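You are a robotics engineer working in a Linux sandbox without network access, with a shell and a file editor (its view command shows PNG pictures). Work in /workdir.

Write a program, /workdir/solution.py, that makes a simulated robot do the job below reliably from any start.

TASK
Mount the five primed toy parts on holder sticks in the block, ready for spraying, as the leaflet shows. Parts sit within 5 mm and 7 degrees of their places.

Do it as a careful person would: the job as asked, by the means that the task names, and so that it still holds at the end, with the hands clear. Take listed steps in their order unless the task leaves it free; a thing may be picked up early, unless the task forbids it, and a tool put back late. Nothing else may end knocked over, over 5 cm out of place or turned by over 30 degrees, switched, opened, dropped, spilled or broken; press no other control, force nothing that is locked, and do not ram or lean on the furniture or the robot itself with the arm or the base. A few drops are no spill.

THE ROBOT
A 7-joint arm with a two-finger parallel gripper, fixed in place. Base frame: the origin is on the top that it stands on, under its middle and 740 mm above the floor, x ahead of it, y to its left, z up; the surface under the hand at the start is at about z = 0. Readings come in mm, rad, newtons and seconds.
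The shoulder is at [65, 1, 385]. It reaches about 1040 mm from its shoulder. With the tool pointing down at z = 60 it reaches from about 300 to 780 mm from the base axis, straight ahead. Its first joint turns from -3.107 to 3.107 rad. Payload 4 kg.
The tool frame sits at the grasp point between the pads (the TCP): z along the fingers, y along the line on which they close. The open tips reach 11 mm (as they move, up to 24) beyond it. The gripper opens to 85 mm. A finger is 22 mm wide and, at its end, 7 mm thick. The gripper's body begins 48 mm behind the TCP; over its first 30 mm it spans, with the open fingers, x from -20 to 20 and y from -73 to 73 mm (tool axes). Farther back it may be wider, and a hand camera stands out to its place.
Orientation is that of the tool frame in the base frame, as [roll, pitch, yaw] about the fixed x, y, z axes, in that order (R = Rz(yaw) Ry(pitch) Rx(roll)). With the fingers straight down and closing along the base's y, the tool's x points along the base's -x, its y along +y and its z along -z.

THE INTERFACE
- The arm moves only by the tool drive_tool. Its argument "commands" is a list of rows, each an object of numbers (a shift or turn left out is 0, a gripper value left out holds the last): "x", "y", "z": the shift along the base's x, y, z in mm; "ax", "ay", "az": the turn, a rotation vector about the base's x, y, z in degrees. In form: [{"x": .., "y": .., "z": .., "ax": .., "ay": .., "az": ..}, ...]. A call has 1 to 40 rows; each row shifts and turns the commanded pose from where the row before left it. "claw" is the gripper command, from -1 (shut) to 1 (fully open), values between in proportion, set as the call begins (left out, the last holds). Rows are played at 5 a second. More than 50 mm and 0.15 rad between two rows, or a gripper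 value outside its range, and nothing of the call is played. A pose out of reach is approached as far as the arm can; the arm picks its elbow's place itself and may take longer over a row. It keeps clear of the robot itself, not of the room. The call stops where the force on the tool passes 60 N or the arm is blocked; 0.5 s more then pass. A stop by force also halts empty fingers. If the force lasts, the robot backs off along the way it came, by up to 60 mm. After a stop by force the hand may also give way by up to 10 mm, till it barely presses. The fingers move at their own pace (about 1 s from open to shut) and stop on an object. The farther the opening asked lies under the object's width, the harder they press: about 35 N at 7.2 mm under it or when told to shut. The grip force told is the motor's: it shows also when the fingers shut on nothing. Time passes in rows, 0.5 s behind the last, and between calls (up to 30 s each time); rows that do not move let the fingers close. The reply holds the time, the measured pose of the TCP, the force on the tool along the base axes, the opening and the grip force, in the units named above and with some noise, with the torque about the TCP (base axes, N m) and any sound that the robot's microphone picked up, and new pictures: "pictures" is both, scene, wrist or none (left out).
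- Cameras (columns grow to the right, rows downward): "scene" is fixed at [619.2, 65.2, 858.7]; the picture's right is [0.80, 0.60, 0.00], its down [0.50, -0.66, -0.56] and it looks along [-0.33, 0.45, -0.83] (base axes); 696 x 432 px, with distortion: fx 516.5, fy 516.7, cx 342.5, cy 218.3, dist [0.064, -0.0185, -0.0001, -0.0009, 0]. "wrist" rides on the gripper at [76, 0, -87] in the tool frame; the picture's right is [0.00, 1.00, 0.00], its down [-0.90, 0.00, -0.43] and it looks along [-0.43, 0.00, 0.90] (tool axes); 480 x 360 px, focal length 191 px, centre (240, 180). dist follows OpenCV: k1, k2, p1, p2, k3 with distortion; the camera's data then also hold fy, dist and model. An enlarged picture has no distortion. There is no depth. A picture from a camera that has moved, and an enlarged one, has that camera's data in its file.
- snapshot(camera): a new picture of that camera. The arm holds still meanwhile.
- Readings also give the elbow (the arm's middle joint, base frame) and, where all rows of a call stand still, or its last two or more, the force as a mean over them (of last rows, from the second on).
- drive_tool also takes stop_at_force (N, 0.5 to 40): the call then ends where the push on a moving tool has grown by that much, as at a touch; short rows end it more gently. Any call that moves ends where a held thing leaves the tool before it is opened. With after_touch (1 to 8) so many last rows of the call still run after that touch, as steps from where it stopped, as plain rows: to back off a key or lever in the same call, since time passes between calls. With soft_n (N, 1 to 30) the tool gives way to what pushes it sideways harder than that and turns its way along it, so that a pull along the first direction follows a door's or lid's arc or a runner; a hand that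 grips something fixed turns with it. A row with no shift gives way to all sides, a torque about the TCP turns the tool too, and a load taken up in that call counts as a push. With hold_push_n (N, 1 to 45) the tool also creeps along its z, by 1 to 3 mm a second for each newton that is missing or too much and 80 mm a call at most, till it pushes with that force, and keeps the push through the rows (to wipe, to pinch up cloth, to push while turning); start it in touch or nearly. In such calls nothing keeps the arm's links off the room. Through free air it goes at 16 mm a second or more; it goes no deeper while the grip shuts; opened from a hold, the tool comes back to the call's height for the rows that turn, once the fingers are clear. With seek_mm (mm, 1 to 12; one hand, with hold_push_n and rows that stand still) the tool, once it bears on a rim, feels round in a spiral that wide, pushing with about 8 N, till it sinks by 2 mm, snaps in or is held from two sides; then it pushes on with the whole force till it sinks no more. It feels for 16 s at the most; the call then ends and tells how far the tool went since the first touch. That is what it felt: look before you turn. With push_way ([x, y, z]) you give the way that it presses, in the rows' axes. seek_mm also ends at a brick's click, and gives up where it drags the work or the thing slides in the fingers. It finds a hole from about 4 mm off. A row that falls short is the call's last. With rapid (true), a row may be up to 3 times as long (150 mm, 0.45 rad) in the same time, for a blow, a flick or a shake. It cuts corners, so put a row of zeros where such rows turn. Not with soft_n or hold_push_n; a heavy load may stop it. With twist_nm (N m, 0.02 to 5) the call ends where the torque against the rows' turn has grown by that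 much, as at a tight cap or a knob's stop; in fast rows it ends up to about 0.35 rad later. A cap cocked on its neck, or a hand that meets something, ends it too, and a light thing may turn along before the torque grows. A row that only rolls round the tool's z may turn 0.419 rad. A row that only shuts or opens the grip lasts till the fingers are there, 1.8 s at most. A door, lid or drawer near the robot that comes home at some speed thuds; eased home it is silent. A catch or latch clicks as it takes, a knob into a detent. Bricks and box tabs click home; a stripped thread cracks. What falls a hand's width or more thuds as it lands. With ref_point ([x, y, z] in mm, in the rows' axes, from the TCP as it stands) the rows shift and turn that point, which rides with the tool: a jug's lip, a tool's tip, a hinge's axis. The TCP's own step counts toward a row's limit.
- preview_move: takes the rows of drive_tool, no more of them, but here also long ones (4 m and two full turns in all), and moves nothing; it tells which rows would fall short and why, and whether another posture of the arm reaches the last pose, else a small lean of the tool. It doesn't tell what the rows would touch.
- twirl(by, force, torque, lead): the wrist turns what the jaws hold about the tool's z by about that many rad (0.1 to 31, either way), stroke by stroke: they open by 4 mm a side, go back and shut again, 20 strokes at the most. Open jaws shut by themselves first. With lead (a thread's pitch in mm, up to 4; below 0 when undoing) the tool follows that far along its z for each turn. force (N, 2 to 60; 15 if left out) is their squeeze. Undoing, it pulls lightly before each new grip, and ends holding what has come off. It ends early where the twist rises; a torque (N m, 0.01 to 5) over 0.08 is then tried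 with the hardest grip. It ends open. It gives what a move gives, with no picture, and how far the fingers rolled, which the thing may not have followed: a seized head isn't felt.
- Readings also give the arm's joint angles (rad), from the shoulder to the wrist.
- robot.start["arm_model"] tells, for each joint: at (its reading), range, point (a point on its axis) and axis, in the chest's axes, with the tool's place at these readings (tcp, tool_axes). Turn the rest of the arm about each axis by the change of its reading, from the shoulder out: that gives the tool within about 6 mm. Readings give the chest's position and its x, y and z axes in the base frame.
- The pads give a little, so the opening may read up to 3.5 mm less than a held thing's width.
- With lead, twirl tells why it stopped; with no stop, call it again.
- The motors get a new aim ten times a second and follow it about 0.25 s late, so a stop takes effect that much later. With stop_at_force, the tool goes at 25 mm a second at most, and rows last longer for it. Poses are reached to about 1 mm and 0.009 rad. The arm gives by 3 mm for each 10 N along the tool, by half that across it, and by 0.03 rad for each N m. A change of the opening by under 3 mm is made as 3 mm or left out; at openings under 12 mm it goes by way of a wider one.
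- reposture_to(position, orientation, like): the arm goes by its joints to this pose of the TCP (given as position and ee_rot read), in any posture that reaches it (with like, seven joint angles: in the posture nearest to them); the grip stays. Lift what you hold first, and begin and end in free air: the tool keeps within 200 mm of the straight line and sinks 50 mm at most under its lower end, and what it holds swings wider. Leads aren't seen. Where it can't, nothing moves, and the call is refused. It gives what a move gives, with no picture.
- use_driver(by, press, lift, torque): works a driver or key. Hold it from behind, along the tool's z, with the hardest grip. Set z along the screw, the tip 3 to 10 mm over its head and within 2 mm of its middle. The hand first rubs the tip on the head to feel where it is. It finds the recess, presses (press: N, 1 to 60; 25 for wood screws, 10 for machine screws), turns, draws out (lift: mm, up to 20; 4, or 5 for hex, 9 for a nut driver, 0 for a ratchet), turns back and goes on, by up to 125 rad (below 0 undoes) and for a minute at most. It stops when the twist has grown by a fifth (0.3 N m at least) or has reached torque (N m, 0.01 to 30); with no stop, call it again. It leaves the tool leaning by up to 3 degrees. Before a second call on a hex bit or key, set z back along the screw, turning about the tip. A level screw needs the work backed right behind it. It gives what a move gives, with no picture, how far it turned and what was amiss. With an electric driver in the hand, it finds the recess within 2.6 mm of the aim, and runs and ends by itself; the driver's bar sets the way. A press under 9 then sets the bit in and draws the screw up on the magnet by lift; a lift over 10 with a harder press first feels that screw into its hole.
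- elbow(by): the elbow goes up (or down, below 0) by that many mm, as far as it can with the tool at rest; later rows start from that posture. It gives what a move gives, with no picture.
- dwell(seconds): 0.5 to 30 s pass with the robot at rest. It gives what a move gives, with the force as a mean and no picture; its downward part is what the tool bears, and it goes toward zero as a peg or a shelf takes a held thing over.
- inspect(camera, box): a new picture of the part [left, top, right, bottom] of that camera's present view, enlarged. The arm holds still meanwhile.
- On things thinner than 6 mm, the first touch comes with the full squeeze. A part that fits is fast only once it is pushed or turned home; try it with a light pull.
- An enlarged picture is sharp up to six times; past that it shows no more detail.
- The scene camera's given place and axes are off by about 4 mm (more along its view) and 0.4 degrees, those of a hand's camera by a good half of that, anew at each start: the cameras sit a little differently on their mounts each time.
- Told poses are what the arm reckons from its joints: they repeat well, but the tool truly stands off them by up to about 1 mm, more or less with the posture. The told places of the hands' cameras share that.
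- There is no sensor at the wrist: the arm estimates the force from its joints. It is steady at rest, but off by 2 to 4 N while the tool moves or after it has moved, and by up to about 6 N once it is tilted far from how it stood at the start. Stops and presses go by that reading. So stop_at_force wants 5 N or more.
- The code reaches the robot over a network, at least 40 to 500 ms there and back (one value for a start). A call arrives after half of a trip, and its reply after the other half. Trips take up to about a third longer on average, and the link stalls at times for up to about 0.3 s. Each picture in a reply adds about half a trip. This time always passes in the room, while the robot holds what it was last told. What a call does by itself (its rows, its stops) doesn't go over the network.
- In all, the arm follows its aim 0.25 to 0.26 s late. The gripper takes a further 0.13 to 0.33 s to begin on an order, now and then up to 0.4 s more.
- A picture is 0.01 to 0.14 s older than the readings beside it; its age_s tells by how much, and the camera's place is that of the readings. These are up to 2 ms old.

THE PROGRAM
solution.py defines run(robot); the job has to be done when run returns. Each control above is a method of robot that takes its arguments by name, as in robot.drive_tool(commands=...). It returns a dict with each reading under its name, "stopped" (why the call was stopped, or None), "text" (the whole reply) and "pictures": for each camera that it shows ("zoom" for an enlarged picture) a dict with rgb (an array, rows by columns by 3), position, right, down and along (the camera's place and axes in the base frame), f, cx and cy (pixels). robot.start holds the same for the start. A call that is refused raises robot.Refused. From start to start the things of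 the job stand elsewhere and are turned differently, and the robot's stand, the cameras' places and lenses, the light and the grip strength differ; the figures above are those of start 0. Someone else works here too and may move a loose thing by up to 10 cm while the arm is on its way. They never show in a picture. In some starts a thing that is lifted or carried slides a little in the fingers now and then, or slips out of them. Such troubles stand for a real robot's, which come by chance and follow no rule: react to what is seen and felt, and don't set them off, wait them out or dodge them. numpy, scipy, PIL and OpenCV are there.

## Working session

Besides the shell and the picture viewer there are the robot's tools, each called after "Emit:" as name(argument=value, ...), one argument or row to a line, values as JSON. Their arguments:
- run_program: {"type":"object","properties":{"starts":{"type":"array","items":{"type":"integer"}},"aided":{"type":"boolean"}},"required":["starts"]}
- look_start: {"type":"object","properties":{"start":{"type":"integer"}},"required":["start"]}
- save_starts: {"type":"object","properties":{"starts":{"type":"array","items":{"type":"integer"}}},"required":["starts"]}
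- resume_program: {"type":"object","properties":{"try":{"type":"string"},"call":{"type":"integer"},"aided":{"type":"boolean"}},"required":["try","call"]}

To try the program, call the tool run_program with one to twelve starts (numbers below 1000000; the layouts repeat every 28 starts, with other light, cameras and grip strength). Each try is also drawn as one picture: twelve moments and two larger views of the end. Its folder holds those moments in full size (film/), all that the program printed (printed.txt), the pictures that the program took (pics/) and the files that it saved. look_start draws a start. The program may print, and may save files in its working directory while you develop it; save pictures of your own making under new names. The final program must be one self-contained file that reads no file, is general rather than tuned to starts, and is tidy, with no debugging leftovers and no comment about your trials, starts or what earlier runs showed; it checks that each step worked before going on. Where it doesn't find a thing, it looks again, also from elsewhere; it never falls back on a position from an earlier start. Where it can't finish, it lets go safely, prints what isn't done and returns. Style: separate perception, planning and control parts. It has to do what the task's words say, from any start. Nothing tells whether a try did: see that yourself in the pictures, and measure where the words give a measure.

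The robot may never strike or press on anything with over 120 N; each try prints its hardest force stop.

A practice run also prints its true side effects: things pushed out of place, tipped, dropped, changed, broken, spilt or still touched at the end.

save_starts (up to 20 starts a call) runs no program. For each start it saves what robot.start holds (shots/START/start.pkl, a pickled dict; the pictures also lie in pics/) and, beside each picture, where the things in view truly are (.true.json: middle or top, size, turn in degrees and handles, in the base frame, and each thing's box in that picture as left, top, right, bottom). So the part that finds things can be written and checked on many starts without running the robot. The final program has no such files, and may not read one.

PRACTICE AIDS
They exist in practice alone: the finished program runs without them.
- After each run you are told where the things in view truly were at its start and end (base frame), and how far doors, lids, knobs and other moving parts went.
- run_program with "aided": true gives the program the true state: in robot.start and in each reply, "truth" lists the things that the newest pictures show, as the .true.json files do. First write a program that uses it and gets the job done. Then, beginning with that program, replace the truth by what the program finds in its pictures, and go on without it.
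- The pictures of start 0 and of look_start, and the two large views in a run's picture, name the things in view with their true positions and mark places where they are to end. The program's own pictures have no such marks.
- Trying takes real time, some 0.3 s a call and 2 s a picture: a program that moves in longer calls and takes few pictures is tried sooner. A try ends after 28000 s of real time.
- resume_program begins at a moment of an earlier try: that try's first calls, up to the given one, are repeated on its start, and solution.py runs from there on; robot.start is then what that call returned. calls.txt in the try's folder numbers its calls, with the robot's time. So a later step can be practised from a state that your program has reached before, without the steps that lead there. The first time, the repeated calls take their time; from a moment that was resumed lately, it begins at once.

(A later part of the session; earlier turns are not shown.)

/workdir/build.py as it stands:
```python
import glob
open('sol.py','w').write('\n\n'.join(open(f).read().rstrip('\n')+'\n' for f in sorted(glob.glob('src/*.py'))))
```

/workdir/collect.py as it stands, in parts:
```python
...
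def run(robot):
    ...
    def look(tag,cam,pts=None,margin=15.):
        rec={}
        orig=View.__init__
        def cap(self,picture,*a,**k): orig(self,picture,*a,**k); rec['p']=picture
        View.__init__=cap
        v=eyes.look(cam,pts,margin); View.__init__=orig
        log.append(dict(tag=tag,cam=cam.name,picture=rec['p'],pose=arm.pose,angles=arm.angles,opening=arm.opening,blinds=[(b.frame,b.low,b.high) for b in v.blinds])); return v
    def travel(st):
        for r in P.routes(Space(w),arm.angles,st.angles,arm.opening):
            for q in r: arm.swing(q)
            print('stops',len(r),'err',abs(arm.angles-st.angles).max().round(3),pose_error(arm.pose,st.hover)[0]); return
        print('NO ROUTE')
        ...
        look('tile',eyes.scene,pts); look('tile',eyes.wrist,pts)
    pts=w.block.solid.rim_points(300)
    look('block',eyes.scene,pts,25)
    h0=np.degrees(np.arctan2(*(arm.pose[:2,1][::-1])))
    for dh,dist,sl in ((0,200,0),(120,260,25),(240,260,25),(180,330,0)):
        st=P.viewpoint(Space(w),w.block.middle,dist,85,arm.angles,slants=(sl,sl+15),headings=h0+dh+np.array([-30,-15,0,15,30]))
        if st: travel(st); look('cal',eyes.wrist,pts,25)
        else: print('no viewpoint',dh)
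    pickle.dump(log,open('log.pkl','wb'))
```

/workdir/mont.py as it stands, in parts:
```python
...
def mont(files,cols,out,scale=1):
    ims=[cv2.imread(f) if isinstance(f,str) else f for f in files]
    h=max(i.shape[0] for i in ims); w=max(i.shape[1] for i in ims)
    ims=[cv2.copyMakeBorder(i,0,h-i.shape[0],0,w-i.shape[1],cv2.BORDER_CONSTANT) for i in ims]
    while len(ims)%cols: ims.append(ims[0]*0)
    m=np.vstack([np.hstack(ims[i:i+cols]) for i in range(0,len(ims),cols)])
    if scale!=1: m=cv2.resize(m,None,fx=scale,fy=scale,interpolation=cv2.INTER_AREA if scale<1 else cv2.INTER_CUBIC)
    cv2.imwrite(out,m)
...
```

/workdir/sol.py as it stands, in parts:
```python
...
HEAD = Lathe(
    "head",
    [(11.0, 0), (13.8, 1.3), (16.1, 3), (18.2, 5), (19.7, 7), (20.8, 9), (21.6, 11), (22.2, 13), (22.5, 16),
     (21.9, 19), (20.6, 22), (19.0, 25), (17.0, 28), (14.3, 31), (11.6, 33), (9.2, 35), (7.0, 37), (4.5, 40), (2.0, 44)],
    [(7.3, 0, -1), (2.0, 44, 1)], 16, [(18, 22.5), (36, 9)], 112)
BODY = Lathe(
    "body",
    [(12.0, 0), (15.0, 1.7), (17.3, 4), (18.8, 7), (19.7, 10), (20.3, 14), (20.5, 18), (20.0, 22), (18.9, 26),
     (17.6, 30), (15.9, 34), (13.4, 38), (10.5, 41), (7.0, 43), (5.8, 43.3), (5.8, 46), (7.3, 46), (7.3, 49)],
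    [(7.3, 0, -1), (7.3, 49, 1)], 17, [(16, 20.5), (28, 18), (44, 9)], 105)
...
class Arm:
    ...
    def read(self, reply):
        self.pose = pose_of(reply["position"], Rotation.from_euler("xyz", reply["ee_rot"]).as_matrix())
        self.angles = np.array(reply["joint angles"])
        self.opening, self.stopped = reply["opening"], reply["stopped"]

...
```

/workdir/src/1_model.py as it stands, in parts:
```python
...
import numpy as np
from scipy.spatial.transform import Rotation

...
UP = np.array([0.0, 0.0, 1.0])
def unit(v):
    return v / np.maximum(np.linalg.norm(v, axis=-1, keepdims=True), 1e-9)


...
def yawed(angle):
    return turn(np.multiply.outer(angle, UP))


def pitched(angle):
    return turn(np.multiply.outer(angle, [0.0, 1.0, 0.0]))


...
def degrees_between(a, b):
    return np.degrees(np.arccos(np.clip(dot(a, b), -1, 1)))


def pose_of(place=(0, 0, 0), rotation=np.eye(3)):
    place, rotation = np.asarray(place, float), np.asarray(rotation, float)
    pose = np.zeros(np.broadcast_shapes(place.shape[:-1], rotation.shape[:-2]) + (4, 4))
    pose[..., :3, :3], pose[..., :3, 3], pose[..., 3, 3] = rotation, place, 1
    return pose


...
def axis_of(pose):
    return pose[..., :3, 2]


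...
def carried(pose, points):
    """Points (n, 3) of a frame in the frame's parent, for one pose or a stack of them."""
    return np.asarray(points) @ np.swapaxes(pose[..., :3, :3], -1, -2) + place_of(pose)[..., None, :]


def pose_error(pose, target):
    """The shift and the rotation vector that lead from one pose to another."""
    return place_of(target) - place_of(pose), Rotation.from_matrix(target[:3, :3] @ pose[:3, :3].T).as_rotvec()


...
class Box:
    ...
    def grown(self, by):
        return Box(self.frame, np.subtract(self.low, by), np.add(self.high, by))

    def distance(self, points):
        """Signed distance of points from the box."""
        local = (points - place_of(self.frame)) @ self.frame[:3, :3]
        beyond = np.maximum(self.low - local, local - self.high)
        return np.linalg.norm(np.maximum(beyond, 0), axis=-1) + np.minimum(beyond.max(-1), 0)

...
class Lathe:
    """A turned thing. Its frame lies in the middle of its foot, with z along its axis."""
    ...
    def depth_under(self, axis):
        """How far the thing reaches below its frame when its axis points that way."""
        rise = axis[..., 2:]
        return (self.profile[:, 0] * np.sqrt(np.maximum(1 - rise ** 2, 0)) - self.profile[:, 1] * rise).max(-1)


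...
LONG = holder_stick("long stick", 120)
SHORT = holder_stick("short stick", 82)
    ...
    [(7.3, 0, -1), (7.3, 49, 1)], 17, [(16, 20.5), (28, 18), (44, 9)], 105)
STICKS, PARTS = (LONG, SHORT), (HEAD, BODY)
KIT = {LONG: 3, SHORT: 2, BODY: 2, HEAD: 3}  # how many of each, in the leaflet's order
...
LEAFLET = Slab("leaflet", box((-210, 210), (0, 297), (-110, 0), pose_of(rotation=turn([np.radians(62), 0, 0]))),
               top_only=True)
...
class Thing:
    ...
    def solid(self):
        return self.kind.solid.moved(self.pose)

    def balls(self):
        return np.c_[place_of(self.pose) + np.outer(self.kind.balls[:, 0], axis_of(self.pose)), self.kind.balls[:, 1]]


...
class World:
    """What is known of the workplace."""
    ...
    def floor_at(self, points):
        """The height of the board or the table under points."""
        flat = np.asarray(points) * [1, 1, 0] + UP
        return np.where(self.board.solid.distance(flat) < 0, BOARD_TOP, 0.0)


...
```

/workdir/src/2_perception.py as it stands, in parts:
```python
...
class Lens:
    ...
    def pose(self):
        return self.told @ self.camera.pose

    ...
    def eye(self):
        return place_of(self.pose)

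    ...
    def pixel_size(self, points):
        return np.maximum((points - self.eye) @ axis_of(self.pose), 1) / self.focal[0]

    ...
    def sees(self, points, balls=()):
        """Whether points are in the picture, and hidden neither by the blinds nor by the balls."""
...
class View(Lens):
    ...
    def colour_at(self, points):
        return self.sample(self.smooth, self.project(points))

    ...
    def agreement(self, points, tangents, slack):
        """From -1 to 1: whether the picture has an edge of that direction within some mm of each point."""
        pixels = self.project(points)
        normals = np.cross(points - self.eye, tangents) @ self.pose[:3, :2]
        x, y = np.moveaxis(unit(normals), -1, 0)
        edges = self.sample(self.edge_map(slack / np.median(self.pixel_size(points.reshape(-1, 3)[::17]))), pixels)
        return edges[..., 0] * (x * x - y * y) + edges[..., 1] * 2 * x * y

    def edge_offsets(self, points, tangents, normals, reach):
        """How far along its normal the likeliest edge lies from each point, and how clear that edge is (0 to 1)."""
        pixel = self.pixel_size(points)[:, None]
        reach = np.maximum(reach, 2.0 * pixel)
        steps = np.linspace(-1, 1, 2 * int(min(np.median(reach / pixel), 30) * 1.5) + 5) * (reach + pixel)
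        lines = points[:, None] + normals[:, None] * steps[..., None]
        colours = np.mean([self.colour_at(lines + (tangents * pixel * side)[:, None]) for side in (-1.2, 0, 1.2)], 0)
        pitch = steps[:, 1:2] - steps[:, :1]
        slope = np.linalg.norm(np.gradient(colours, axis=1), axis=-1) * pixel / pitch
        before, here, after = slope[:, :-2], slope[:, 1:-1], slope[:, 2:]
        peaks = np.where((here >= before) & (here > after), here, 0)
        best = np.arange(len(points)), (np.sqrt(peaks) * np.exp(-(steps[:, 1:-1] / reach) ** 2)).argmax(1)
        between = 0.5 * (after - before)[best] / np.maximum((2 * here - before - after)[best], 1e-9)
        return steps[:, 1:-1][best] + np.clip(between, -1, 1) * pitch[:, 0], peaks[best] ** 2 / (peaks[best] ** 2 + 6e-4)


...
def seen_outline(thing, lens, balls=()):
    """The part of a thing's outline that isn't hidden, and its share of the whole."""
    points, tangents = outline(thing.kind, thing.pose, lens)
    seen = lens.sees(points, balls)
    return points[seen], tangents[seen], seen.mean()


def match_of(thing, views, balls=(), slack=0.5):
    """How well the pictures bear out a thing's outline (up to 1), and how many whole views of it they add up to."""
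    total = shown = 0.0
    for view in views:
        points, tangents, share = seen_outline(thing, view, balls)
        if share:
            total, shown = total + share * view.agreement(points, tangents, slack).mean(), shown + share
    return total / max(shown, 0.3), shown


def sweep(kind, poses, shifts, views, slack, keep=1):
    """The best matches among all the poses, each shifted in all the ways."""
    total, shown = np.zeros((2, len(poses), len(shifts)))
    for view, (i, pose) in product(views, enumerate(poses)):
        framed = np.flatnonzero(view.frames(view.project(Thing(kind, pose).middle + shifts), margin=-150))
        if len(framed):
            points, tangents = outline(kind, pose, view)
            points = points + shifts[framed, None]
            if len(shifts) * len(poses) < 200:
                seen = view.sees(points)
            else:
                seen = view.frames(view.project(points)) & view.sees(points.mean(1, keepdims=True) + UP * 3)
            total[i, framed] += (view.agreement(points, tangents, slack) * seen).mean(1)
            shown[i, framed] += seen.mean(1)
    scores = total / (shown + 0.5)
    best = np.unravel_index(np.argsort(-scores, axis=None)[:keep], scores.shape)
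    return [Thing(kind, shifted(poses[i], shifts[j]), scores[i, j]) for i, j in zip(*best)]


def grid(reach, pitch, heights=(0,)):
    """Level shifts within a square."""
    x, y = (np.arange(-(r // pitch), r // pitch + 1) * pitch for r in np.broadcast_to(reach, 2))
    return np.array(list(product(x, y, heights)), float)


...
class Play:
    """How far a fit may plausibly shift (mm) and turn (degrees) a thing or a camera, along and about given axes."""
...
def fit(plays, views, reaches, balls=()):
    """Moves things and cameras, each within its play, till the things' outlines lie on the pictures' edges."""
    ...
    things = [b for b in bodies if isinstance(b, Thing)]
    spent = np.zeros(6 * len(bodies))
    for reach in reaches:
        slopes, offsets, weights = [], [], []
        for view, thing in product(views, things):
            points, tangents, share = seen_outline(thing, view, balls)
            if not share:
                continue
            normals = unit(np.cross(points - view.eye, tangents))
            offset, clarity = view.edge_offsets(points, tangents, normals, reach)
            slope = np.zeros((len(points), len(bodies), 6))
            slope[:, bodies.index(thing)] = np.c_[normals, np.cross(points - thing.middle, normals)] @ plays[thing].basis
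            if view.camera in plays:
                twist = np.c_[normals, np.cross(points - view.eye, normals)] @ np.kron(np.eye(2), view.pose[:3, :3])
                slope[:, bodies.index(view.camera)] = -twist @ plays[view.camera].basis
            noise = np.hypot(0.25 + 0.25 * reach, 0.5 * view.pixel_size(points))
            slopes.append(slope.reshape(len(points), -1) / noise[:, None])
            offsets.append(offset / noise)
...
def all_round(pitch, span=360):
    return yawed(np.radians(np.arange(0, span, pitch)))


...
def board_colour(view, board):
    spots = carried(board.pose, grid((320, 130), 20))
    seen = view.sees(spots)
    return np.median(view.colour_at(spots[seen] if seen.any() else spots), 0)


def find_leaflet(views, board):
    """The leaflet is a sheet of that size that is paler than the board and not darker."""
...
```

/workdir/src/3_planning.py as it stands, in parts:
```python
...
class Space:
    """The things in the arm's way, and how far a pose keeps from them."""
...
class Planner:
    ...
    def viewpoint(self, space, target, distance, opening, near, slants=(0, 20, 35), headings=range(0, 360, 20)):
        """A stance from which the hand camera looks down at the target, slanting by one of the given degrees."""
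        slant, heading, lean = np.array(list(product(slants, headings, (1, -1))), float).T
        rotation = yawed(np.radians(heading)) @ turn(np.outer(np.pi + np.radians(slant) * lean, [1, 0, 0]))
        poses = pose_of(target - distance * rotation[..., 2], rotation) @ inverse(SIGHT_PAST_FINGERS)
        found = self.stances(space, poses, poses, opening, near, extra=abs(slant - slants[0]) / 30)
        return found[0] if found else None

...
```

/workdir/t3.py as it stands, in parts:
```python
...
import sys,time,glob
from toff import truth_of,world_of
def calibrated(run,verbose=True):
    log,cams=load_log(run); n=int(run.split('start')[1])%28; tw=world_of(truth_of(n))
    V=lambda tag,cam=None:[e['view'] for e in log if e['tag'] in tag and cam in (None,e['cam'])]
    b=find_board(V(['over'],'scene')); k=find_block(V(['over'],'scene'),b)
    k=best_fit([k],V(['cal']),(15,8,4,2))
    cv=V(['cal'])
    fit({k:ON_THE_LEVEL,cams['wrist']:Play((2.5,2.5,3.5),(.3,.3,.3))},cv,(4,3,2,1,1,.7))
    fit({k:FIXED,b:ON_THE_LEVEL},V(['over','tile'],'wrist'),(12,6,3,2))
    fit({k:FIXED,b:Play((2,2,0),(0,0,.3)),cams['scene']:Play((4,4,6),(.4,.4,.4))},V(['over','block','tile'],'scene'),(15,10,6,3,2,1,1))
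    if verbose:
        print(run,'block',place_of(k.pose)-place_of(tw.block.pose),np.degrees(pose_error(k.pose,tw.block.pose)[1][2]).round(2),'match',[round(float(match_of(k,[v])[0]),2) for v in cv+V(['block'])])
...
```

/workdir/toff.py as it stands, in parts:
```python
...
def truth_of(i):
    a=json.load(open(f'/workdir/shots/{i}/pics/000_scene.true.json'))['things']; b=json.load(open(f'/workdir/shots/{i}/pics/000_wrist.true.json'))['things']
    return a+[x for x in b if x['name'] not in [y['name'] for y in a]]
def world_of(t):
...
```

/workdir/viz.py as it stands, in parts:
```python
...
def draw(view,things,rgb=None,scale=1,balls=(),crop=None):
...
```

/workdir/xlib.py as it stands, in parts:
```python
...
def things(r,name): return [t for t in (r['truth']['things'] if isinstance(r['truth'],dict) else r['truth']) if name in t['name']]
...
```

Emit:
run_program(
  starts=[6,8,12,27],
)

```text
start 6: the program ran to its end; ended at 38 s after 19 calls; force stops 0; side effects: none; picture: runs/015_start6/film.png
truly, at the start (base frame, mm): stick block middle [468.0, 31.0, 32.0], turned 136.0 degrees; long holder stick middle [710.0, -20.0, 25.0], turned -134.0 degrees; long holder stick middle [644.0, -90.0, 25.0], turned -134.0 degrees; long holder stick middle [577.0, -159.0, 25.0], turned -134.0 degrees; short holder stick middle [663.0, -42.0, 25.0], turned -134.0 degrees; short holder stick middle [597.0, -111.0, 25.0], turned -134.0 degrees; primed toy head middle [433.0, 336.0, 25.0], turned 57.0 degrees; primed toy head middle [292.0, 228.0, 34.0], turned 99.0 degrees; primed toy head middle [536.0, 125.0, 34.0], turned -164.0 degrees; primed toy body middle [610.0, 74.0, 37.0], turned -118.0 degrees; primed toy body middle [369.0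, 199.0, 37.0], turned 87.0 degrees; work board middle [489.0, 53.0, 12.0], turned 136.0 degrees; spraying stand leaflet middle [329.0, -211.0, 133.0], turned 127.0 degrees
truly, at the end (base frame, mm): stick block middle [468.0, 31.0, 32.0], turned 136.0 degrees; long holder stick middle [710.0, -20.0, 25.0], turned -134.0 degrees; long holder stick middle [644.0, -90.0, 25.0], turned -134.0 degrees; long holder stick middle [577.0, -159.0, 25.0], turned -134.0 degrees; short holder stick middle [663.0, -42.0, 25.0], turned -134.0 degrees; short holder stick middle [597.0, -111.0, 25.0], turned -134.0 degrees; primed toy head middle [433.0, 336.0, 25.0], turned 57.0 degrees; primed toy head middle [292.0, 228.0, 34.0], turned 99.0 degrees; primed toy head middle [536.0, 125.0, 34.0], turned -164.0 degrees; primed toy body middle [610.0, 74.0, 37.0], turned -118.0 degrees; primed toy body middle [369.0, 199.0, 37.0], turned 87.0 degrees; work board middle [489.0, 53.0, 12.0], turned 136.0 degrees; spraying stand leaflet middle [329.0, -211.0, 133.0], turned 127.0 degrees
stops 1 err 0.012 [ 0.04 -1.92 -0.29]
leaflet 0.7859821980962357 [ 404.92 -155.2    -0.34]
stops 1 err 0.015 [-0.38 -1.33  0.31]
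stops 1 err 0.033 [ 0.25 -1.32 -0.15]
stops 1 err 0.01 [ 0.44 -1.44  0.35]
stops 1 err 0.026 [ 0.57 -0.82  0.31]

start 8: the program ran to its end; ended at 36 s after 19 calls; force stops 0; side effects: none; picture: runs/015_start8/film.png
truly, at the start (base frame, mm): stick block middle [567.0, 49.0, 32.0], turned -91.0 degrees; long holder stick middle [489.0, -207.0, 25.0], turned 133.0 degrees; long holder stick middle [423.0, -138.0, 25.0], turned 133.0 degrees; long holder stick middle [357.0, -68.0, 25.0], turned 133.0 degrees; short holder stick middle [470.0, -159.0, 25.0], turned 133.0 degrees; short holder stick middle [404.0, -90.0, 25.0], turned 133.0 degrees; primed toy head middle [802.0, 109.0, 34.0], turned -171.0 degrees; primed toy head middle [894.0, 236.0, 17.0], turned 132.0 degrees; primed toy head middle [736.0, 210.0, 34.0], turned -131.0 degrees; primed toy body middle [691.0, -60.0, 37.0], turned 0.0 degrees; primed toy body middle [711.0, 101.0, 37.0], turned 41.0 degrees; work board middle [573.0, 10.0, 12.0], turned 43.0 degrees
truly, at the end (base frame, mm): stick block middle [567.0, 49.0, 32.0], turned -91.0 degrees; long holder stick middle [489.0, -207.0, 25.0], turned 133.0 degrees; long holder stick middle [423.0, -138.0, 25.0], turned 133.0 degrees; long holder stick middle [357.0, -68.0, 25.0], turned 133.0 degrees; short holder stick middle [470.0, -159.0, 25.0], turned 133.0 degrees; short holder stick middle [404.0, -90.0, 25.0], turned 133.0 degrees; primed toy head middle [802.0, 109.0, 34.0], turned -171.0 degrees; primed toy head middle [894.0, 236.0, 17.0], turned 132.0 degrees; primed toy head middle [736.0, 210.0, 34.0], turned -131.0 degrees; primed toy body middle [691.0, -60.0, 37.0], turned 0.0 degrees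; primed toy body middle [711.0, 101.0, 37.0], turned 41.0 degrees; work board middle [573.0, 10.0, 12.0], turned 43.0 degrees; spraying stand leaflet middle [424.0, 246.0, 133.0], turned 43.0 degrees
stops 1 err 0.016 [ 0.44 -1.25  0.41]
leaflet 0.7006761209199094 [489.84 175.04   7.98]
stops 1 err 0.033 [ 0.94 -1.63  1.21]
stops 1 err 0.012 [ 0.43 -0.89 -0.55]
stops 1 err 0.033 [ 0.26 -0.82  0.15]
stops 1 err 0.006 [-0.25 -1.42 -0.29]

start 12: the program ran to its end; ended at 35 s after 19 calls; force stops 0; side effects: none; picture: runs/015_start12/film.png
truly, at the start (base frame, mm): stick block middle [394.0, -41.0, 32.0], turned 149.0 degrees; long holder stick middle [712.0, -159.0, 25.0], turned -133.0 degrees; long holder stick middle [647.0, -230.0, 25.0], turned -133.0 degrees; long holder stick middle [582.0, -300.0, 25.0], turned -133.0 degrees; short holder stick middle [666.0, -182.0, 25.0], turned -133.0 degrees; short holder stick middle [601.0, -252.0, 25.0], turned -133.0 degrees; primed toy head middle [493.0, 94.0, 34.0], turned 83.0 degrees; primed toy head middle [219.0, 207.0, 16.0], turned 87.0 degrees; primed toy head middle [568.0, 18.0, 34.0], turned -176.0 degrees; primed toy body middle [272.0, 70.0, 37.0], turned -3.0 degrees; primed toy body middle [372.0, 203.0, 37.0], turned -14.0 degrees; work board middle [490.0, -90.0, 12.0], turned 137.0 degrees; spraying stand leaflet middle [272.0, -314.0, 133.0], turned 140.0 degrees
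truly, at the end (base frame, mm): stick block middle [394.0, -41.0, 32.0], turned 149.0 degrees; long holder stick middle [712.0, -159.0, 25.0], turned -133.0 degrees; long holder stick middle [647.0, -230.0, 25.0], turned -133.0 degrees; long holder stick middle [582.0, -300.0, 25.0], turned -133.0 degrees; short holder stick middle [666.0, -182.0, 25.0], turned -133.0 degrees; short holder stick middle [601.0, -252.0, 25.0], turned -133.0 degrees; primed toy head middle [493.0, 94.0, 34.0], turned 83.0 degrees; primed toy head middle [219.0, 207.0, 16.0], turned 87.0 degrees; primed toy head middle [568.0, 18.0, 34.0], turned -176.0 degrees; primed toy body middle [272.0, 70.0, 37.0], turned -3.0 degrees; primed toy body middle [372.0, 203.0, 37.0], turned -14.0 degrees; work board middle [490.0, -90.0, 12.0], turned 137.0 degrees; spraying stand leaflet middle [272.0, -314.0, 133.0], turned 140.0 degrees
stops 1 err 0.052 [-0.36 -1.57  0.61]
leaflet 0.7271157637919518 [ 334.22 -242.36   -1.06]
stops 1 err 0.01 [ 0.3  -1.32 -0.39]
stops 1 err 0.011 [-0.78 -1.68  0.15]
stops 1 err 0.014 [ 0.2  -1.5   0.05]
stops 1 err 0.052 [-0.21 -1.21 -0.29]

start 27: the program ran to its end; ended at 38 s after 19 calls; force stops 0; side effects: none; picture: runs/015_start27/film.png
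truly, at the start (base frame, mm): stick block middle [594.0, -10.0, 32.0], turned 145.0 degrees; long holder stick middle [524.0, -168.0, 25.0], turned 135.0 degrees; long holder stick middle [457.0, -99.0, 25.0], turned 135.0 degrees; long holder stick middle [389.0, -31.0, 25.0], turned 135.0 degrees; short holder stick middle [504.0, -120.0, 25.0], turned 135.0 degrees; short holder stick middle [437.0, -52.0, 25.0], turned 135.0 degrees; primed toy head middle [913.0, 292.0, 17.0], turned 16.0 degrees; primed toy head middle [707.0, 264.0, 34.0], turned -28.0 degrees; primed toy head middle [727.0, 183.0, 34.0], turned 159.0 degrees; primed toy body middle [717.0, 43.0, 37.0], turned 109.0 degrees; primed toy body middle [585.0, 209.0, 37.0], turned -2.0 degrees; spraying stand leaflet middle [338.0, 235.0, 133.0], turned 42.0 degrees; work board middle [603.0, 51.0, 12.0], turned 45.0 degrees
truly, at the end (base frame, mm): stick block middle [594.0, -10.0, 32.0], turned 145.0 degrees; long holder stick middle [524.0, -168.0, 25.0], turned 135.0 degrees; long holder stick middle [457.0, -99.0, 25.0], turned 135.0 degrees; long holder stick middle [389.0, -31.0, 25.0], turned 135.0 degrees; short holder stick middle [504.0, -120.0, 25.0], turned 135.0 degrees; short holder stick middle [437.0, -52.0, 25.0], turned 135.0 degrees; primed toy head middle [913.0, 292.0, 17.0], turned 16.0 degrees; primed toy head middle [707.0, 264.0, 34.0], turned -28.0 degrees; primed toy head middle [727.0, 183.0, 34.0], turned 159.0 degrees; primed toy body middle [717.0, 43.0, 37.0], turned 109.0 degrees; primed toy body middle [585.0, 209.0, 37.0], turned -2.0 degrees; work board middle [603.0, 51.0, 12.0], turned 45.0 degrees; spraying stand leaflet middle [338.0, 235.0, 133.0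], turned 42.0 degrees
stops 1 err 0.003 [ 0.12 -0.87  0.31]
leaflet 0.6414712943783157 [403.06 160.99   5.85]
stops 1 err 0.037 [-0.84 -1.27  0.51]
stops 1 err 0.04 [-0.59 -1.27  0.15]
stops 1 err 0.007 [-0.24 -1.95  0.45]
stops 1 err 0.038 [ 0.38 -1.28 -0.19]
```

```bash
cd /workdir && cat >> src/2_perception.py <<'EOF'


def spaced(things, gap):
    """The best matches that keep a gap between them."""
    kept = []
    for thing in sorted(things, key=lambda t: -t.match):
        if all(np.linalg.norm(thing.middle - other.middle) > gap for other in kept):
            kept.append(thing)
    return kept


def resting(kind, place, floor, headings=None):
    """Poses of a thing whose waist is over a place: upright, or lying with its top towards each heading."""
    rotations = np.eye(3)[None] if headings is None else headings @ pitched(kind.lying_tilt)
    axes = rotations[:, :, 2]
    return pose_of((place - axes * kind.waist) * [1, 1, 0] + np.outer(floor + kind.depth_under(axes), UP), rotations)


def loose_play(thing):
    """What a fit may do to a thing that stands or lies free."""
    axis = axis_of(thing.pose)
    if axis[2] > 0.99:
        return Play((10, 10, 0), (0, 0, 0))
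    rotation = (0, 3, 6) if thing.kind in STICKS else (0, 12, 20)
    return Play((10, 10, 3), rotation, yawed(np.arctan2(axis[1], axis[0])))


def tint_at(spots, views, woods):
    """How the colour at each spot differs from the board's, in each view; not a number where it is hidden."""
    return np.array([np.where(view.sees(spots)[:, None], view.colour_at(spots) - wood, np.nan)
                     for view, wood in zip(views, woods)])


def identify_part(place, views, world, balls=()):
    """The kind and the pose that best explain a round thing near a place."""
    floor, options = world.floor_at(place), []
    for kind, headings in product(PARTS, (None, all_round(20))):
        guesses = sweep(kind, resting(kind, place, floor, headings), grid(6, 3), views, 1.5, keep=30)
        guesses = list({axis_of(g.pose).tobytes(): g for g in reversed(guesses)}.values())
        for guess in sorted(guesses, key=lambda g: -g.match)[:3]:
            fit({guess: loose_play(guess)}, views, (5, 3, 2, 1), balls)
            options.append(guess)
    return options


def find_parts(views, world):
    spots = []
    for tile in carried(world.board.pose, grid((480, 160), 160)):
        places = tile + grid(80, 5) @ world.board.pose[:3, :3].T
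        places[:, 2] = world.floor_at(places) - 3
        spots += sweep(BALL, [pose_of(tile)], places - tile, views, 2.5, keep=40)
    return spaced(spots, 30)


def cork_spots(views, world):
    """Places that are redder than the board, as a cork is."""
    spots = carried(world.board.pose, grid((560, 240), 3))
    spots[:, 2] = world.floor_at(spots) + 11
    spots = spots[world.block.solid.distance(spots) > 5]
    woods = [board_colour(view, world.board) for view in views]
    redness = np.clip(tint_at(spots, views, woods)[..., 1], 0, 0.3)
    redness = np.nansum(redness, 0) / (np.isfinite(redness).sum(0) + 0.3)
    spots, redness = spots[redness > 0.08], redness[redness > 0.08]
    found = []
    for _ in range(16):
        if not len(spots):
            break
        near = KDTree(spots).query_ball_point(spots, 8)
        weights = np.array([redness[n].sum() for n in near])
        best = near[weights.argmax()]
        found.append((np.average(spots[best], 0, redness[best]), weights.max()))
        far = np.linalg.norm(spots - found[-1][0], axis=1) > 20
        spots, redness = spots[far], redness[far]
    return found


def identify_stick(cork, views, balls=()):
    """The kind and the pose that best explain a lying stick with its cork at a place."""
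    def lying(kind, rotations):
        return pose_of(cork - rotations[:, :, 2] * (kind.length - 11), rotations)

    guess = sweep(SHORT, lying(SHORT, all_round(5) @ pitched(np.pi / 2)), grid(3, 3), views, 2.5)[0]
    options = []
    for kind in STICKS:
        poses = lying(kind, yawed(np.radians([-3, 0, 3])) @ guess.pose[:3, :3])
        options += sweep(kind, poses, grid(4, 2, (-3, 0, 3)), views, 1.2)
        fit({options[-1]: loose_play(options[-1])}, views, (3, 2, 1.5, 1), balls)
    return options
EOF
python3 - <<'EOF'
p='/workdir/src/1_model.py'; s=open(p).read()
s=s.replace("from scipy.spatial.transform import Rotation","from scipy.spatial import KDTree\nfrom scipy.spatial.transform import Rotation")
s=s.replace("STICKS, PARTS = (LONG","""BALL = Lathe("ball", [(21.5 * np.sin(a), 21.5 - 21.5 * np.cos(a)) for a in np.linspace(0.1, 3.04, 14)], [], 21.5, [], 0)
STICKS, PARTS = (LONG""")
open(p,'w').write(s)
EOF
python3 build.py
cat > t4.py <<'EOF'
from t3 import *
for run in sys.argv[1:]:
    log,cams,b,k,tw,V=calibrated(run,False)
    w=World(b,block=k); w.leaflet=find_leaflet(V(['over']),b)
    l=Thing(LEAFLET,w.leaflet.pose.copy()); fit({l:Play((15,15,10),(5,5,10))},V(['over']),(10,6,3,2)); print(run,'leaflet',l.middle,np.degrees(Rotation.from_matrix(l.pose[:3,:3]).as_euler('xyz')),round(l.match,2))
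    vs=V(['tile'])
    for v in vs: v.blinds+=[k.solid.grown(-1),w.leaflet.solid]
    def near(p):
        t=min(tw.loose,key=lambda t:np.linalg.norm((t.middle-p)[:2])); return t
    t0=time.time(); sp=find_parts(vs,w); t1=time.time(); things=[]
    woods=[board_colour(v,b) for v in vs]
    for s in sp[:8]:
        op=identify_part(s.middle,vs,w); t=near(s.middle); o=max(op,key=lambda x:x.match); things.append(o)
        best={(x.kind.name,axis_of(x.pose)[2]>.99):0 for x in op}
        for x in op: kk=(x.kind.name,axis_of(x.pose)[2]>.99); best[kk]=max(best[kk],x.match)
        tint=np.nanmedian(tint_at(o.middle+grid(6,6),vs,woods).reshape(-1,3),0)
        print(f'  ball {s.match:.2f} true {t.kind.name} {degrees_between(axis_of(t.pose),UP):.0f} got {o.kind.name} {degrees_between(axis_of(o.pose),UP):.0f}',(o.middle-t.middle).round(1),np.array(list(best.values())),'tint',tint,round(o.shown,1))
    t2=time.time(); cs=cork_spots(vs,w); t3_=time.time()
    for c,wt in cs[:8]:
        op=identify_stick(c,vs); o=max(op,key=lambda x:x.match); t=near(o.middle); things.append(o)
        print(f'  cork {wt:.1f} true {t.kind.name} got {o.kind.name}',(o.middle-t.middle).round(1),round(degrees_between(axis_of(o.pose),axis_of(t.pose)),1),np.array([x.match for x in op]),round(o.shown,1))
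    print('  times',np.diff([t0,t1,t2,t3_,time.time()]),len(cs))
mont([draw(v,things) for v in vs[0::2]+vs[1::2]],3,'my/o.png')
EOF
python3 t4.py runs/015_start6 runs/015_start8 2>&1 | grep -v Warn
```

```text
runs/015_start6 leaflet [ 407.9  -149.59   10.72] [ -3.95  -0.4  126.8 ] 0.92
  ball 0.80 true head 0 got head 0 [ 0.7 -0.2  0. ] [0.74 0.71 0.46 0.7 ] tint [-0.04 -0.25 -0.39] 5.6
  ball 0.78 true head 0 got head 0 [1.  0.6 0. ] [0.76 0.75 0.45 0.73] tint [ 0.   -0.25 -0.4 ] 4.0
  ball 0.75 true body 0 got head 97 [-0.7 -0.5 -0.7] [0.65 0.75 0.73 0.67] tint [ 0.13 -0.2  -0.32] 4.0
  ball 0.70 true body 0 got body 0 [ 0.8  0.7 -0.5] [0.52 0.68 0.71 0.63] tint [ 0.05 -0.21 -0.32] 4.3
  ball 0.56 true head 37 got head 115 [ 2.3 -2.3  1.5] [0.52 0.6  0.44 0.5 ] tint [ 0.03 -0.26 -0.4 ] 3.2
  ball 0.27 true long stick 90 got head 0 [ 44.4 -65.    3. ] [0.24 0.21 0.1  0.22] tint [ 0.06 -0.    0.  ] 2.8
  ball 0.22 true short stick 90 got head 112 [-11.9 -23.4   4.1] [0.19 0.21 0.14 0.21] tint [-0.01  0.01  0.01] 4.0
  ball 0.22 true head 37 got head 113 [-29.2  29.7   1.4] [0.19 0.28 0.14 0.22] tint [-0.16 -0.28 -0.36] 3.0
  cork 4.1 true short stick got short stick [-0.4 -1.5 -2. ] 2.2 [0.44 0.6 ] 4.0
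  cork 4.1 true short stick got short stick [ 1.5 -1.5 -1.9] 0.0 [0.41 0.6 ] 4.0
  cork 4.0 true long stick got long stick [ 0.1 -1.  -2.5] 1.2 [0.66 0.6 ] 4.0
  cork 3.9 true long stick got long stick [ 0.  -0.7 -1.1] 1.2 [0.63 0.58] 4.0
  cork 3.9 true long stick got long stick [-1.1  1.1 -1.2] 0.4 [0.61 0.59] 4.0
  cork 1.1 true head got long stick [-134.   -95.6   -7.9] 90.4 [0.38 0.26] 1.2
  cork 0.8 true short stick got short stick [-3.1 -2.  -7.1] 170.5 [0.21 0.3 ] 4.0
  cork 0.7 true head got long stick [ -94.4 -137.7   -6.3] 90.5 [0.29 0.26] 2.1
  times [1.51 5.84 0.85 5.52] 16
runs/015_start8 leaflet [487.79 174.74   6.14] [-1.58 -0.35 43.05] 0.85
  ball 0.77 true head 0 got head 0 [-0.8  0.5  0. ] [0.79 0.77 0.45 0.7 ] tint [ 0.02 -0.24 -0.39] 4.0
  ball 0.76 true head 0 got head 0 [-0.6  1.3  0. ] [0.79 0.69 0.47 0.71] tint [ 0.03 -0.25 -0.4 ] 4.0
  ball 0.72 true body 0 got body 0 [-1.2  1.2 -0.5] [0.61 0.72 0.76 0.63] tint [ 0.17 -0.21 -0.33] 4.0
  ball 0.66 true body 0 got body 0 [-0.1  0.3 -0.5] [0.52 0.68 0.71 0.6 ] tint [ 0.17 -0.22 -0.34] 4.1
  ball 0.66 true head 112 got body 109 [-0.1 -1.8  1.6] [0.52 0.77 0.47 0.78] tint [-0.17 -0.24 -0.4 ] 3.6
  ball 0.24 true head 0 got head 109 [-120.6  107.4   -7. ] [0.35 0.57 0.23 0.41] tint [ 0.07 -0.18 -0.32] 0.8
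  ball 0.23 true short stick 90 got head 112 [-15.   17.6   2.5] [0.18 0.24 0.12 0.22] tint [ 0.01 -0.02 -0.02] 4.0
  ball 0.22 true long stick 90 got body 0 [178.5 -26.7  -8. ] [0.23 0.23 0.24 0.2 ] tint [-0.87  0.02 -0.12] 0.8
  cork 4.3 true short stick got short stick [-0.4 -0.3  0.4] 0.5 [0.46 0.61] 4.0
  cork 4.2 true short stick got short stick [-0.1 -0.9  0.5] 0.5 [0.47 0.63] 4.0
  cork 4.2 true long stick got long stick [ 0.2 -0.5  0.7] 0.5 [0.65 0.61] 4.0
  cork 4.1 true long stick got long stick [-0.7 -0.3 -0.4] 2.3 [0.66 0.57] 3.8
  cork 4.0 true long stick got long stick [ 0.6 -1.4 -1.8] 3.0 [0.64 0.57] 3.4
  cork 1.0 true body got short stick [-100.1   -0.9   -4.9] 94.0 [0.06 0.12] 3.3
  cork 0.9 true short stick got short stick [84.5 99.3 -4.1] 136.3 [0.15 0.25] 3.1
  cork 0.5 true body got short stick [-135.7   64.2   -9.2] 90.1 [0.22 0.31] 1.9
  times [1.44 5.6  0.78 5.03] 16
```

View /workdir/my/o.png

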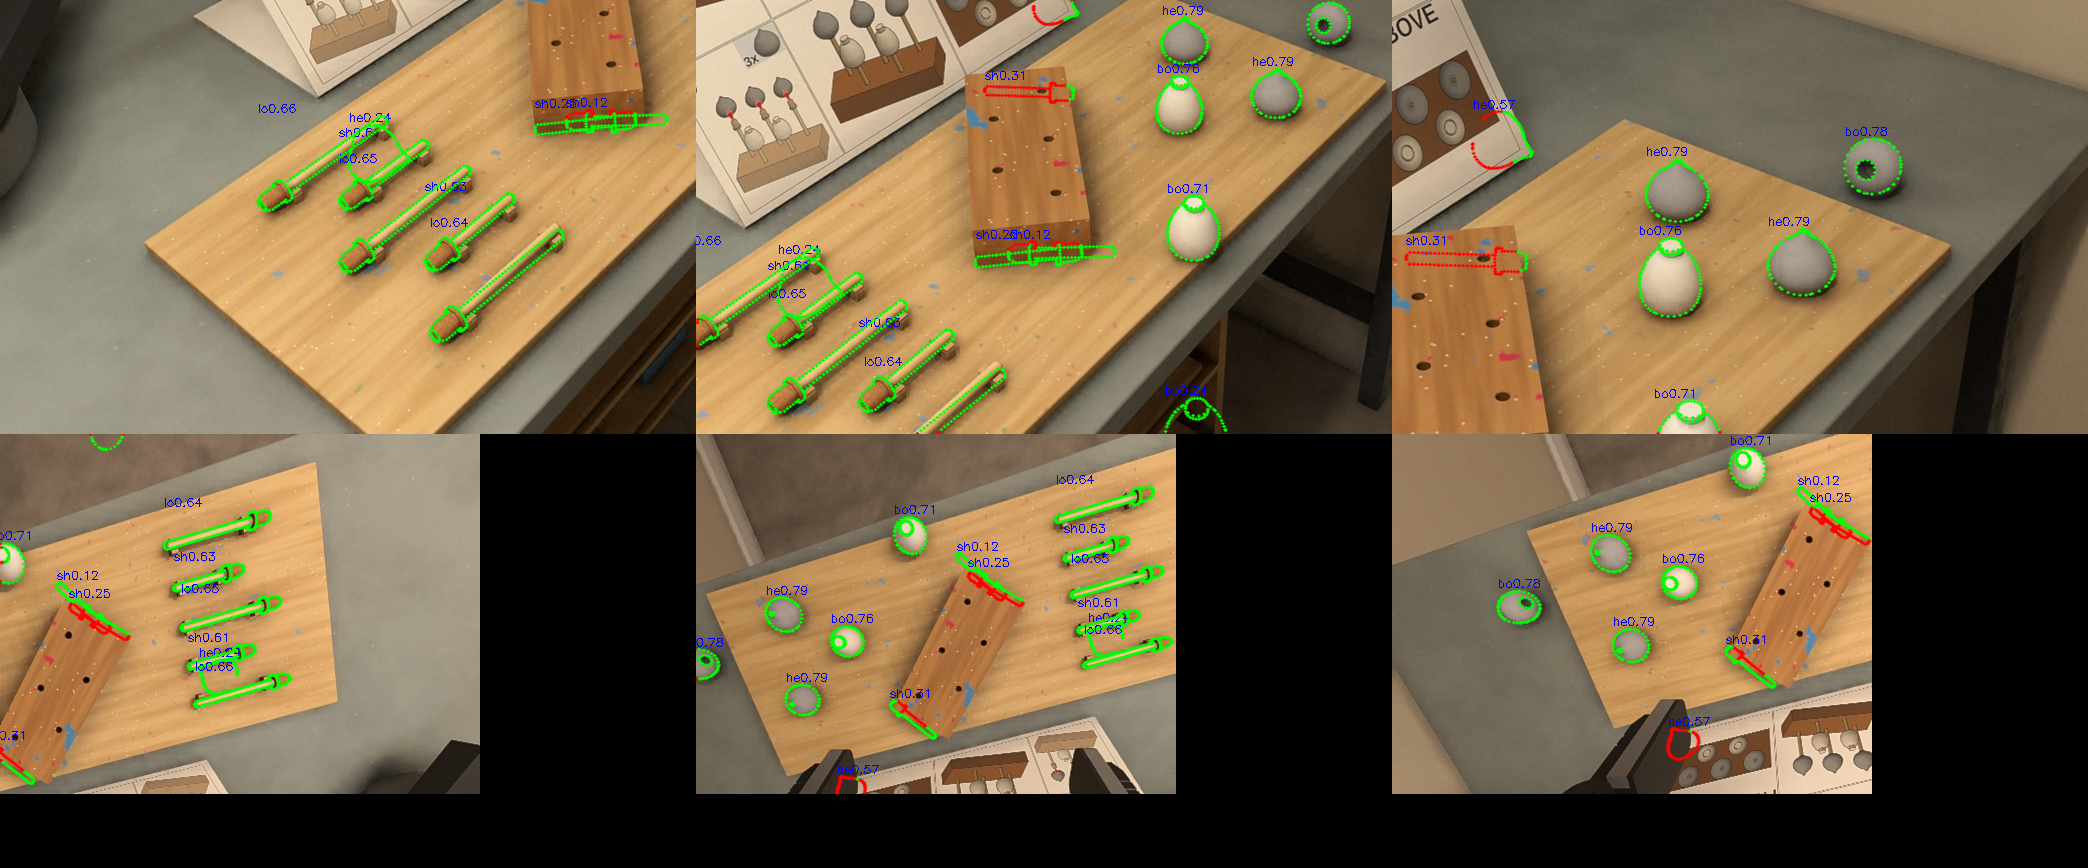

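```bash
cd /workdir && python3 - <<'EOF'
p='/workdir/src/2_perception.py'; s=open(p).read()
a=s.index('def match_of('); b=s.index('def sweep(')
s=s[:a]+'''def match_of(thing, views, balls=(), slack=0.6):
    """How well the pictures bear out a thing's outline (up to 1), and how many whole views of it they add up to."""
    total = shown = 0.0
    for view in views:
        points, tangents, share = seen_outline(thing, view, balls)
        if share:
            offset, _ = view.edge_offsets(points, tangents, 2 * slack)
            nearness = np.exp(-(offset / np.hypot(slack, 0.7 * view.pixel_size(points))) ** 2)
            total, shown = total + share * (view.agreement(points, tangents, slack) * nearness).mean(), shown + share
    return total / max(shown, 0.3), shown


'''+s[b:]
s=s.replace('''    def edge_offsets(self, points, tangents, normals, reach):
        """How far along its normal the likeliest edge lies from each point, and how clear that edge is (0 to 1)."""
        pixel = self.pixel_size(points)[:, None]
''','''    def across(self, points, tangents):
        return unit(np.cross(points - self.eye, tangents))

    def edge_offsets(self, points, tangents, reach):
        """How far across its tangent the likeliest edge lies from each point, and how clear that edge is (0 to 1)."""
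        pixel, normals = self.pixel_size(points)[:, None], self.across(points, tangents)
''')
s=s.replace('''        normals = np.cross(points - self.eye, tangents) @ self.pose[:3, :2]
        x, y = np.moveaxis(unit(normals), -1, 0)''','''        x, y = np.moveaxis(unit(np.cross(points - self.eye, tangents) @ self.pose[:3, :2]), -1, 0)''')
s=s.replace('''            normals = unit(np.cross(points - view.eye, tangents))
            offset, clarity = view.edge_offsets(points, tangents, normals, reach)''','''            normals = view.across(points, tangents)
            offset, clarity = view.edge_offsets(points, tangents, reach)''')
open(p,'w').write(s)
p='/workdir/collect.py'; s=open(p).read()
s=s.replace("    pickle.dump(log","""    from toff import truth_of,world_of
    import os
    tw=world_of(truth_of(int(os.getcwd().split('start')[-1])%28)); w.loose=tw.loose
    for t in tw.loose:
        if t.kind in PARTS: look('part',eyes.scene,t.balls()[:,:3],30)
    for kind in (HEAD,BODY,SHORT):
        t=min([t for t in tw.loose if t.kind is kind],key=lambda t:abs(np.linalg.norm(t.middle)-550))
        for sl in ((55,45,35),(10,20)):
            st=P.viewpoint(Space(w),t.middle,190,85,arm.angles,slants=sl)
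            if st: travel(st); look('close',eyes.wrist,t.balls()[:,:3],30)
    pickle.dump(log""").replace("print('stops',len(r),'err',abs(arm.angles-st.angles).max().round(3),pose_error(arm.pose,st.hover)[0]); return","return")
open(p,'w').write(s)
EOF
python3 build.py; cp collect.py solution.py
```

```text
(no output)
```

Emit:
run_program(
  starts=[6,27],
)

```text
start 6: the program ran to its end; ended at 63 s after 36 calls; force stops 0; side effects: none; picture: runs/016_start6/film.png
truly, at the start (base frame, mm): stick block middle [468.0, 31.0, 32.0], turned 136.0 degrees; long holder stick middle [710.0, -20.0, 25.0], turned -134.0 degrees; long holder stick middle [644.0, -90.0, 25.0], turned -134.0 degrees; long holder stick middle [577.0, -159.0, 25.0], turned -134.0 degrees; short holder stick middle [663.0, -42.0, 25.0], turned -134.0 degrees; short holder stick middle [597.0, -111.0, 25.0], turned -134.0 degrees; primed toy head middle [433.0, 336.0, 25.0], turned 57.0 degrees; primed toy head middle [292.0, 228.0, 34.0], turned 99.0 degrees; primed toy head middle [536.0, 125.0, 34.0], turned -164.0 degrees; primed toy body middle [610.0, 74.0, 37.0], turned -118.0 degrees; primed toy body middle [369.0, 199.0, 37.0], turned 87.0 degrees; work board middle [489.0, 53.0, 12.0], turned 136.0 degrees; spraying stand leaflet middle [329.0, -211.0, 133.0], turned 127.0 degrees
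truly, at the end (base frame, mm): stick block middle [468.0, 31.0, 32.0], turned 136.0 degrees; long holder stick middle [710.0, -20.0, 25.0], turned -134.0 degrees; long holder stick middle [644.0, -90.0, 25.0], turned -134.0 degrees; long holder stick middle [577.0, -159.0, 25.0], turned -134.0 degrees; short holder stick middle [663.0, -42.0, 25.0], turned -134.0 degrees; short holder stick middle [597.0, -111.0, 25.0], turned -134.0 degrees; primed toy head middle [433.0, 336.0, 25.0], turned 57.0 degrees; primed toy head middle [292.0, 228.0, 34.0], turned 99.0 degrees; primed toy head middle [536.0, 125.0, 34.0], turned -164.0 degrees; primed toy body middle [610.0, 74.0, 37.0], turned -118.0 degrees; primed toy body middle [369.0, 199.0, 37.0], turned 87.0 degrees; work board middle [489.0, 53.0, 12.0], turned 136.0 degrees; spraying stand leaflet middle [329.0, -211.0, 133.0], turned 127.0 degrees
leaflet 0.6027497524219577 [ 404.75 -155.03   -0.33]

start 27: the program ran to its end; ended at 74 s after 38 calls; force stops 0; side effects: none; picture: runs/016_start27/film.png
truly, at the start (base frame, mm): stick block middle [594.0, -10.0, 32.0], turned 145.0 degrees; long holder stick middle [524.0, -168.0, 25.0], turned 135.0 degrees; long holder stick middle [457.0, -99.0, 25.0], turned 135.0 degrees; long holder stick middle [389.0, -31.0, 25.0], turned 135.0 degrees; short holder stick middle [504.0, -120.0, 25.0], turned 135.0 degrees; short holder stick middle [437.0, -52.0, 25.0], turned 135.0 degrees; primed toy head middle [913.0, 292.0, 17.0], turned 16.0 degrees; primed toy head middle [707.0, 264.0, 34.0], turned -28.0 degrees; primed toy head middle [727.0, 183.0, 34.0], turned 159.0 degrees; primed toy body middle [717.0, 43.0, 37.0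], turned 109.0 degrees; primed toy body middle [585.0, 209.0, 37.0], turned -2.0 degrees; spraying stand leaflet middle [338.0, 235.0, 133.0], turned 42.0 degrees; work board middle [603.0, 51.0, 12.0], turned 45.0 degrees
truly, at the end (base frame, mm): stick block middle [564.0, 57.0, 32.0], turned 146.0 degrees; long holder stick middle [524.0, -168.0, 25.0], turned 135.0 degrees; long holder stick middle [457.0, -99.0, 25.0], turned 135.0 degrees; long holder stick middle [389.0, -31.0, 25.0], turned 135.0 degrees; short holder stick middle [504.0, -120.0, 25.0], turned 135.0 degrees; short holder stick middle [437.0, -52.0, 25.0], turned 135.0 degrees; primed toy head middle [913.0, 292.0, 17.0], turned 16.0 degrees; primed toy head middle [707.0, 264.0, 34.0], turned -28.0 degrees; primed toy head middle [727.0, 183.0, 34.0], turned 159.0 degrees; primed toy body middle [717.0, 43.0, 37.0], turned 109.0 degrees; primed toy body middle [585.0, 209.0, 37.0], turned -2.0 degrees; work board middle [603.0, 51.0, 12.0], turned 45.0 degrees; spraying stand leaflet middle [338.0, 235.0, 133.0], turned 42.0 degrees
leaflet 0.49656501038675765 [403.03 160.96   5.93]
```

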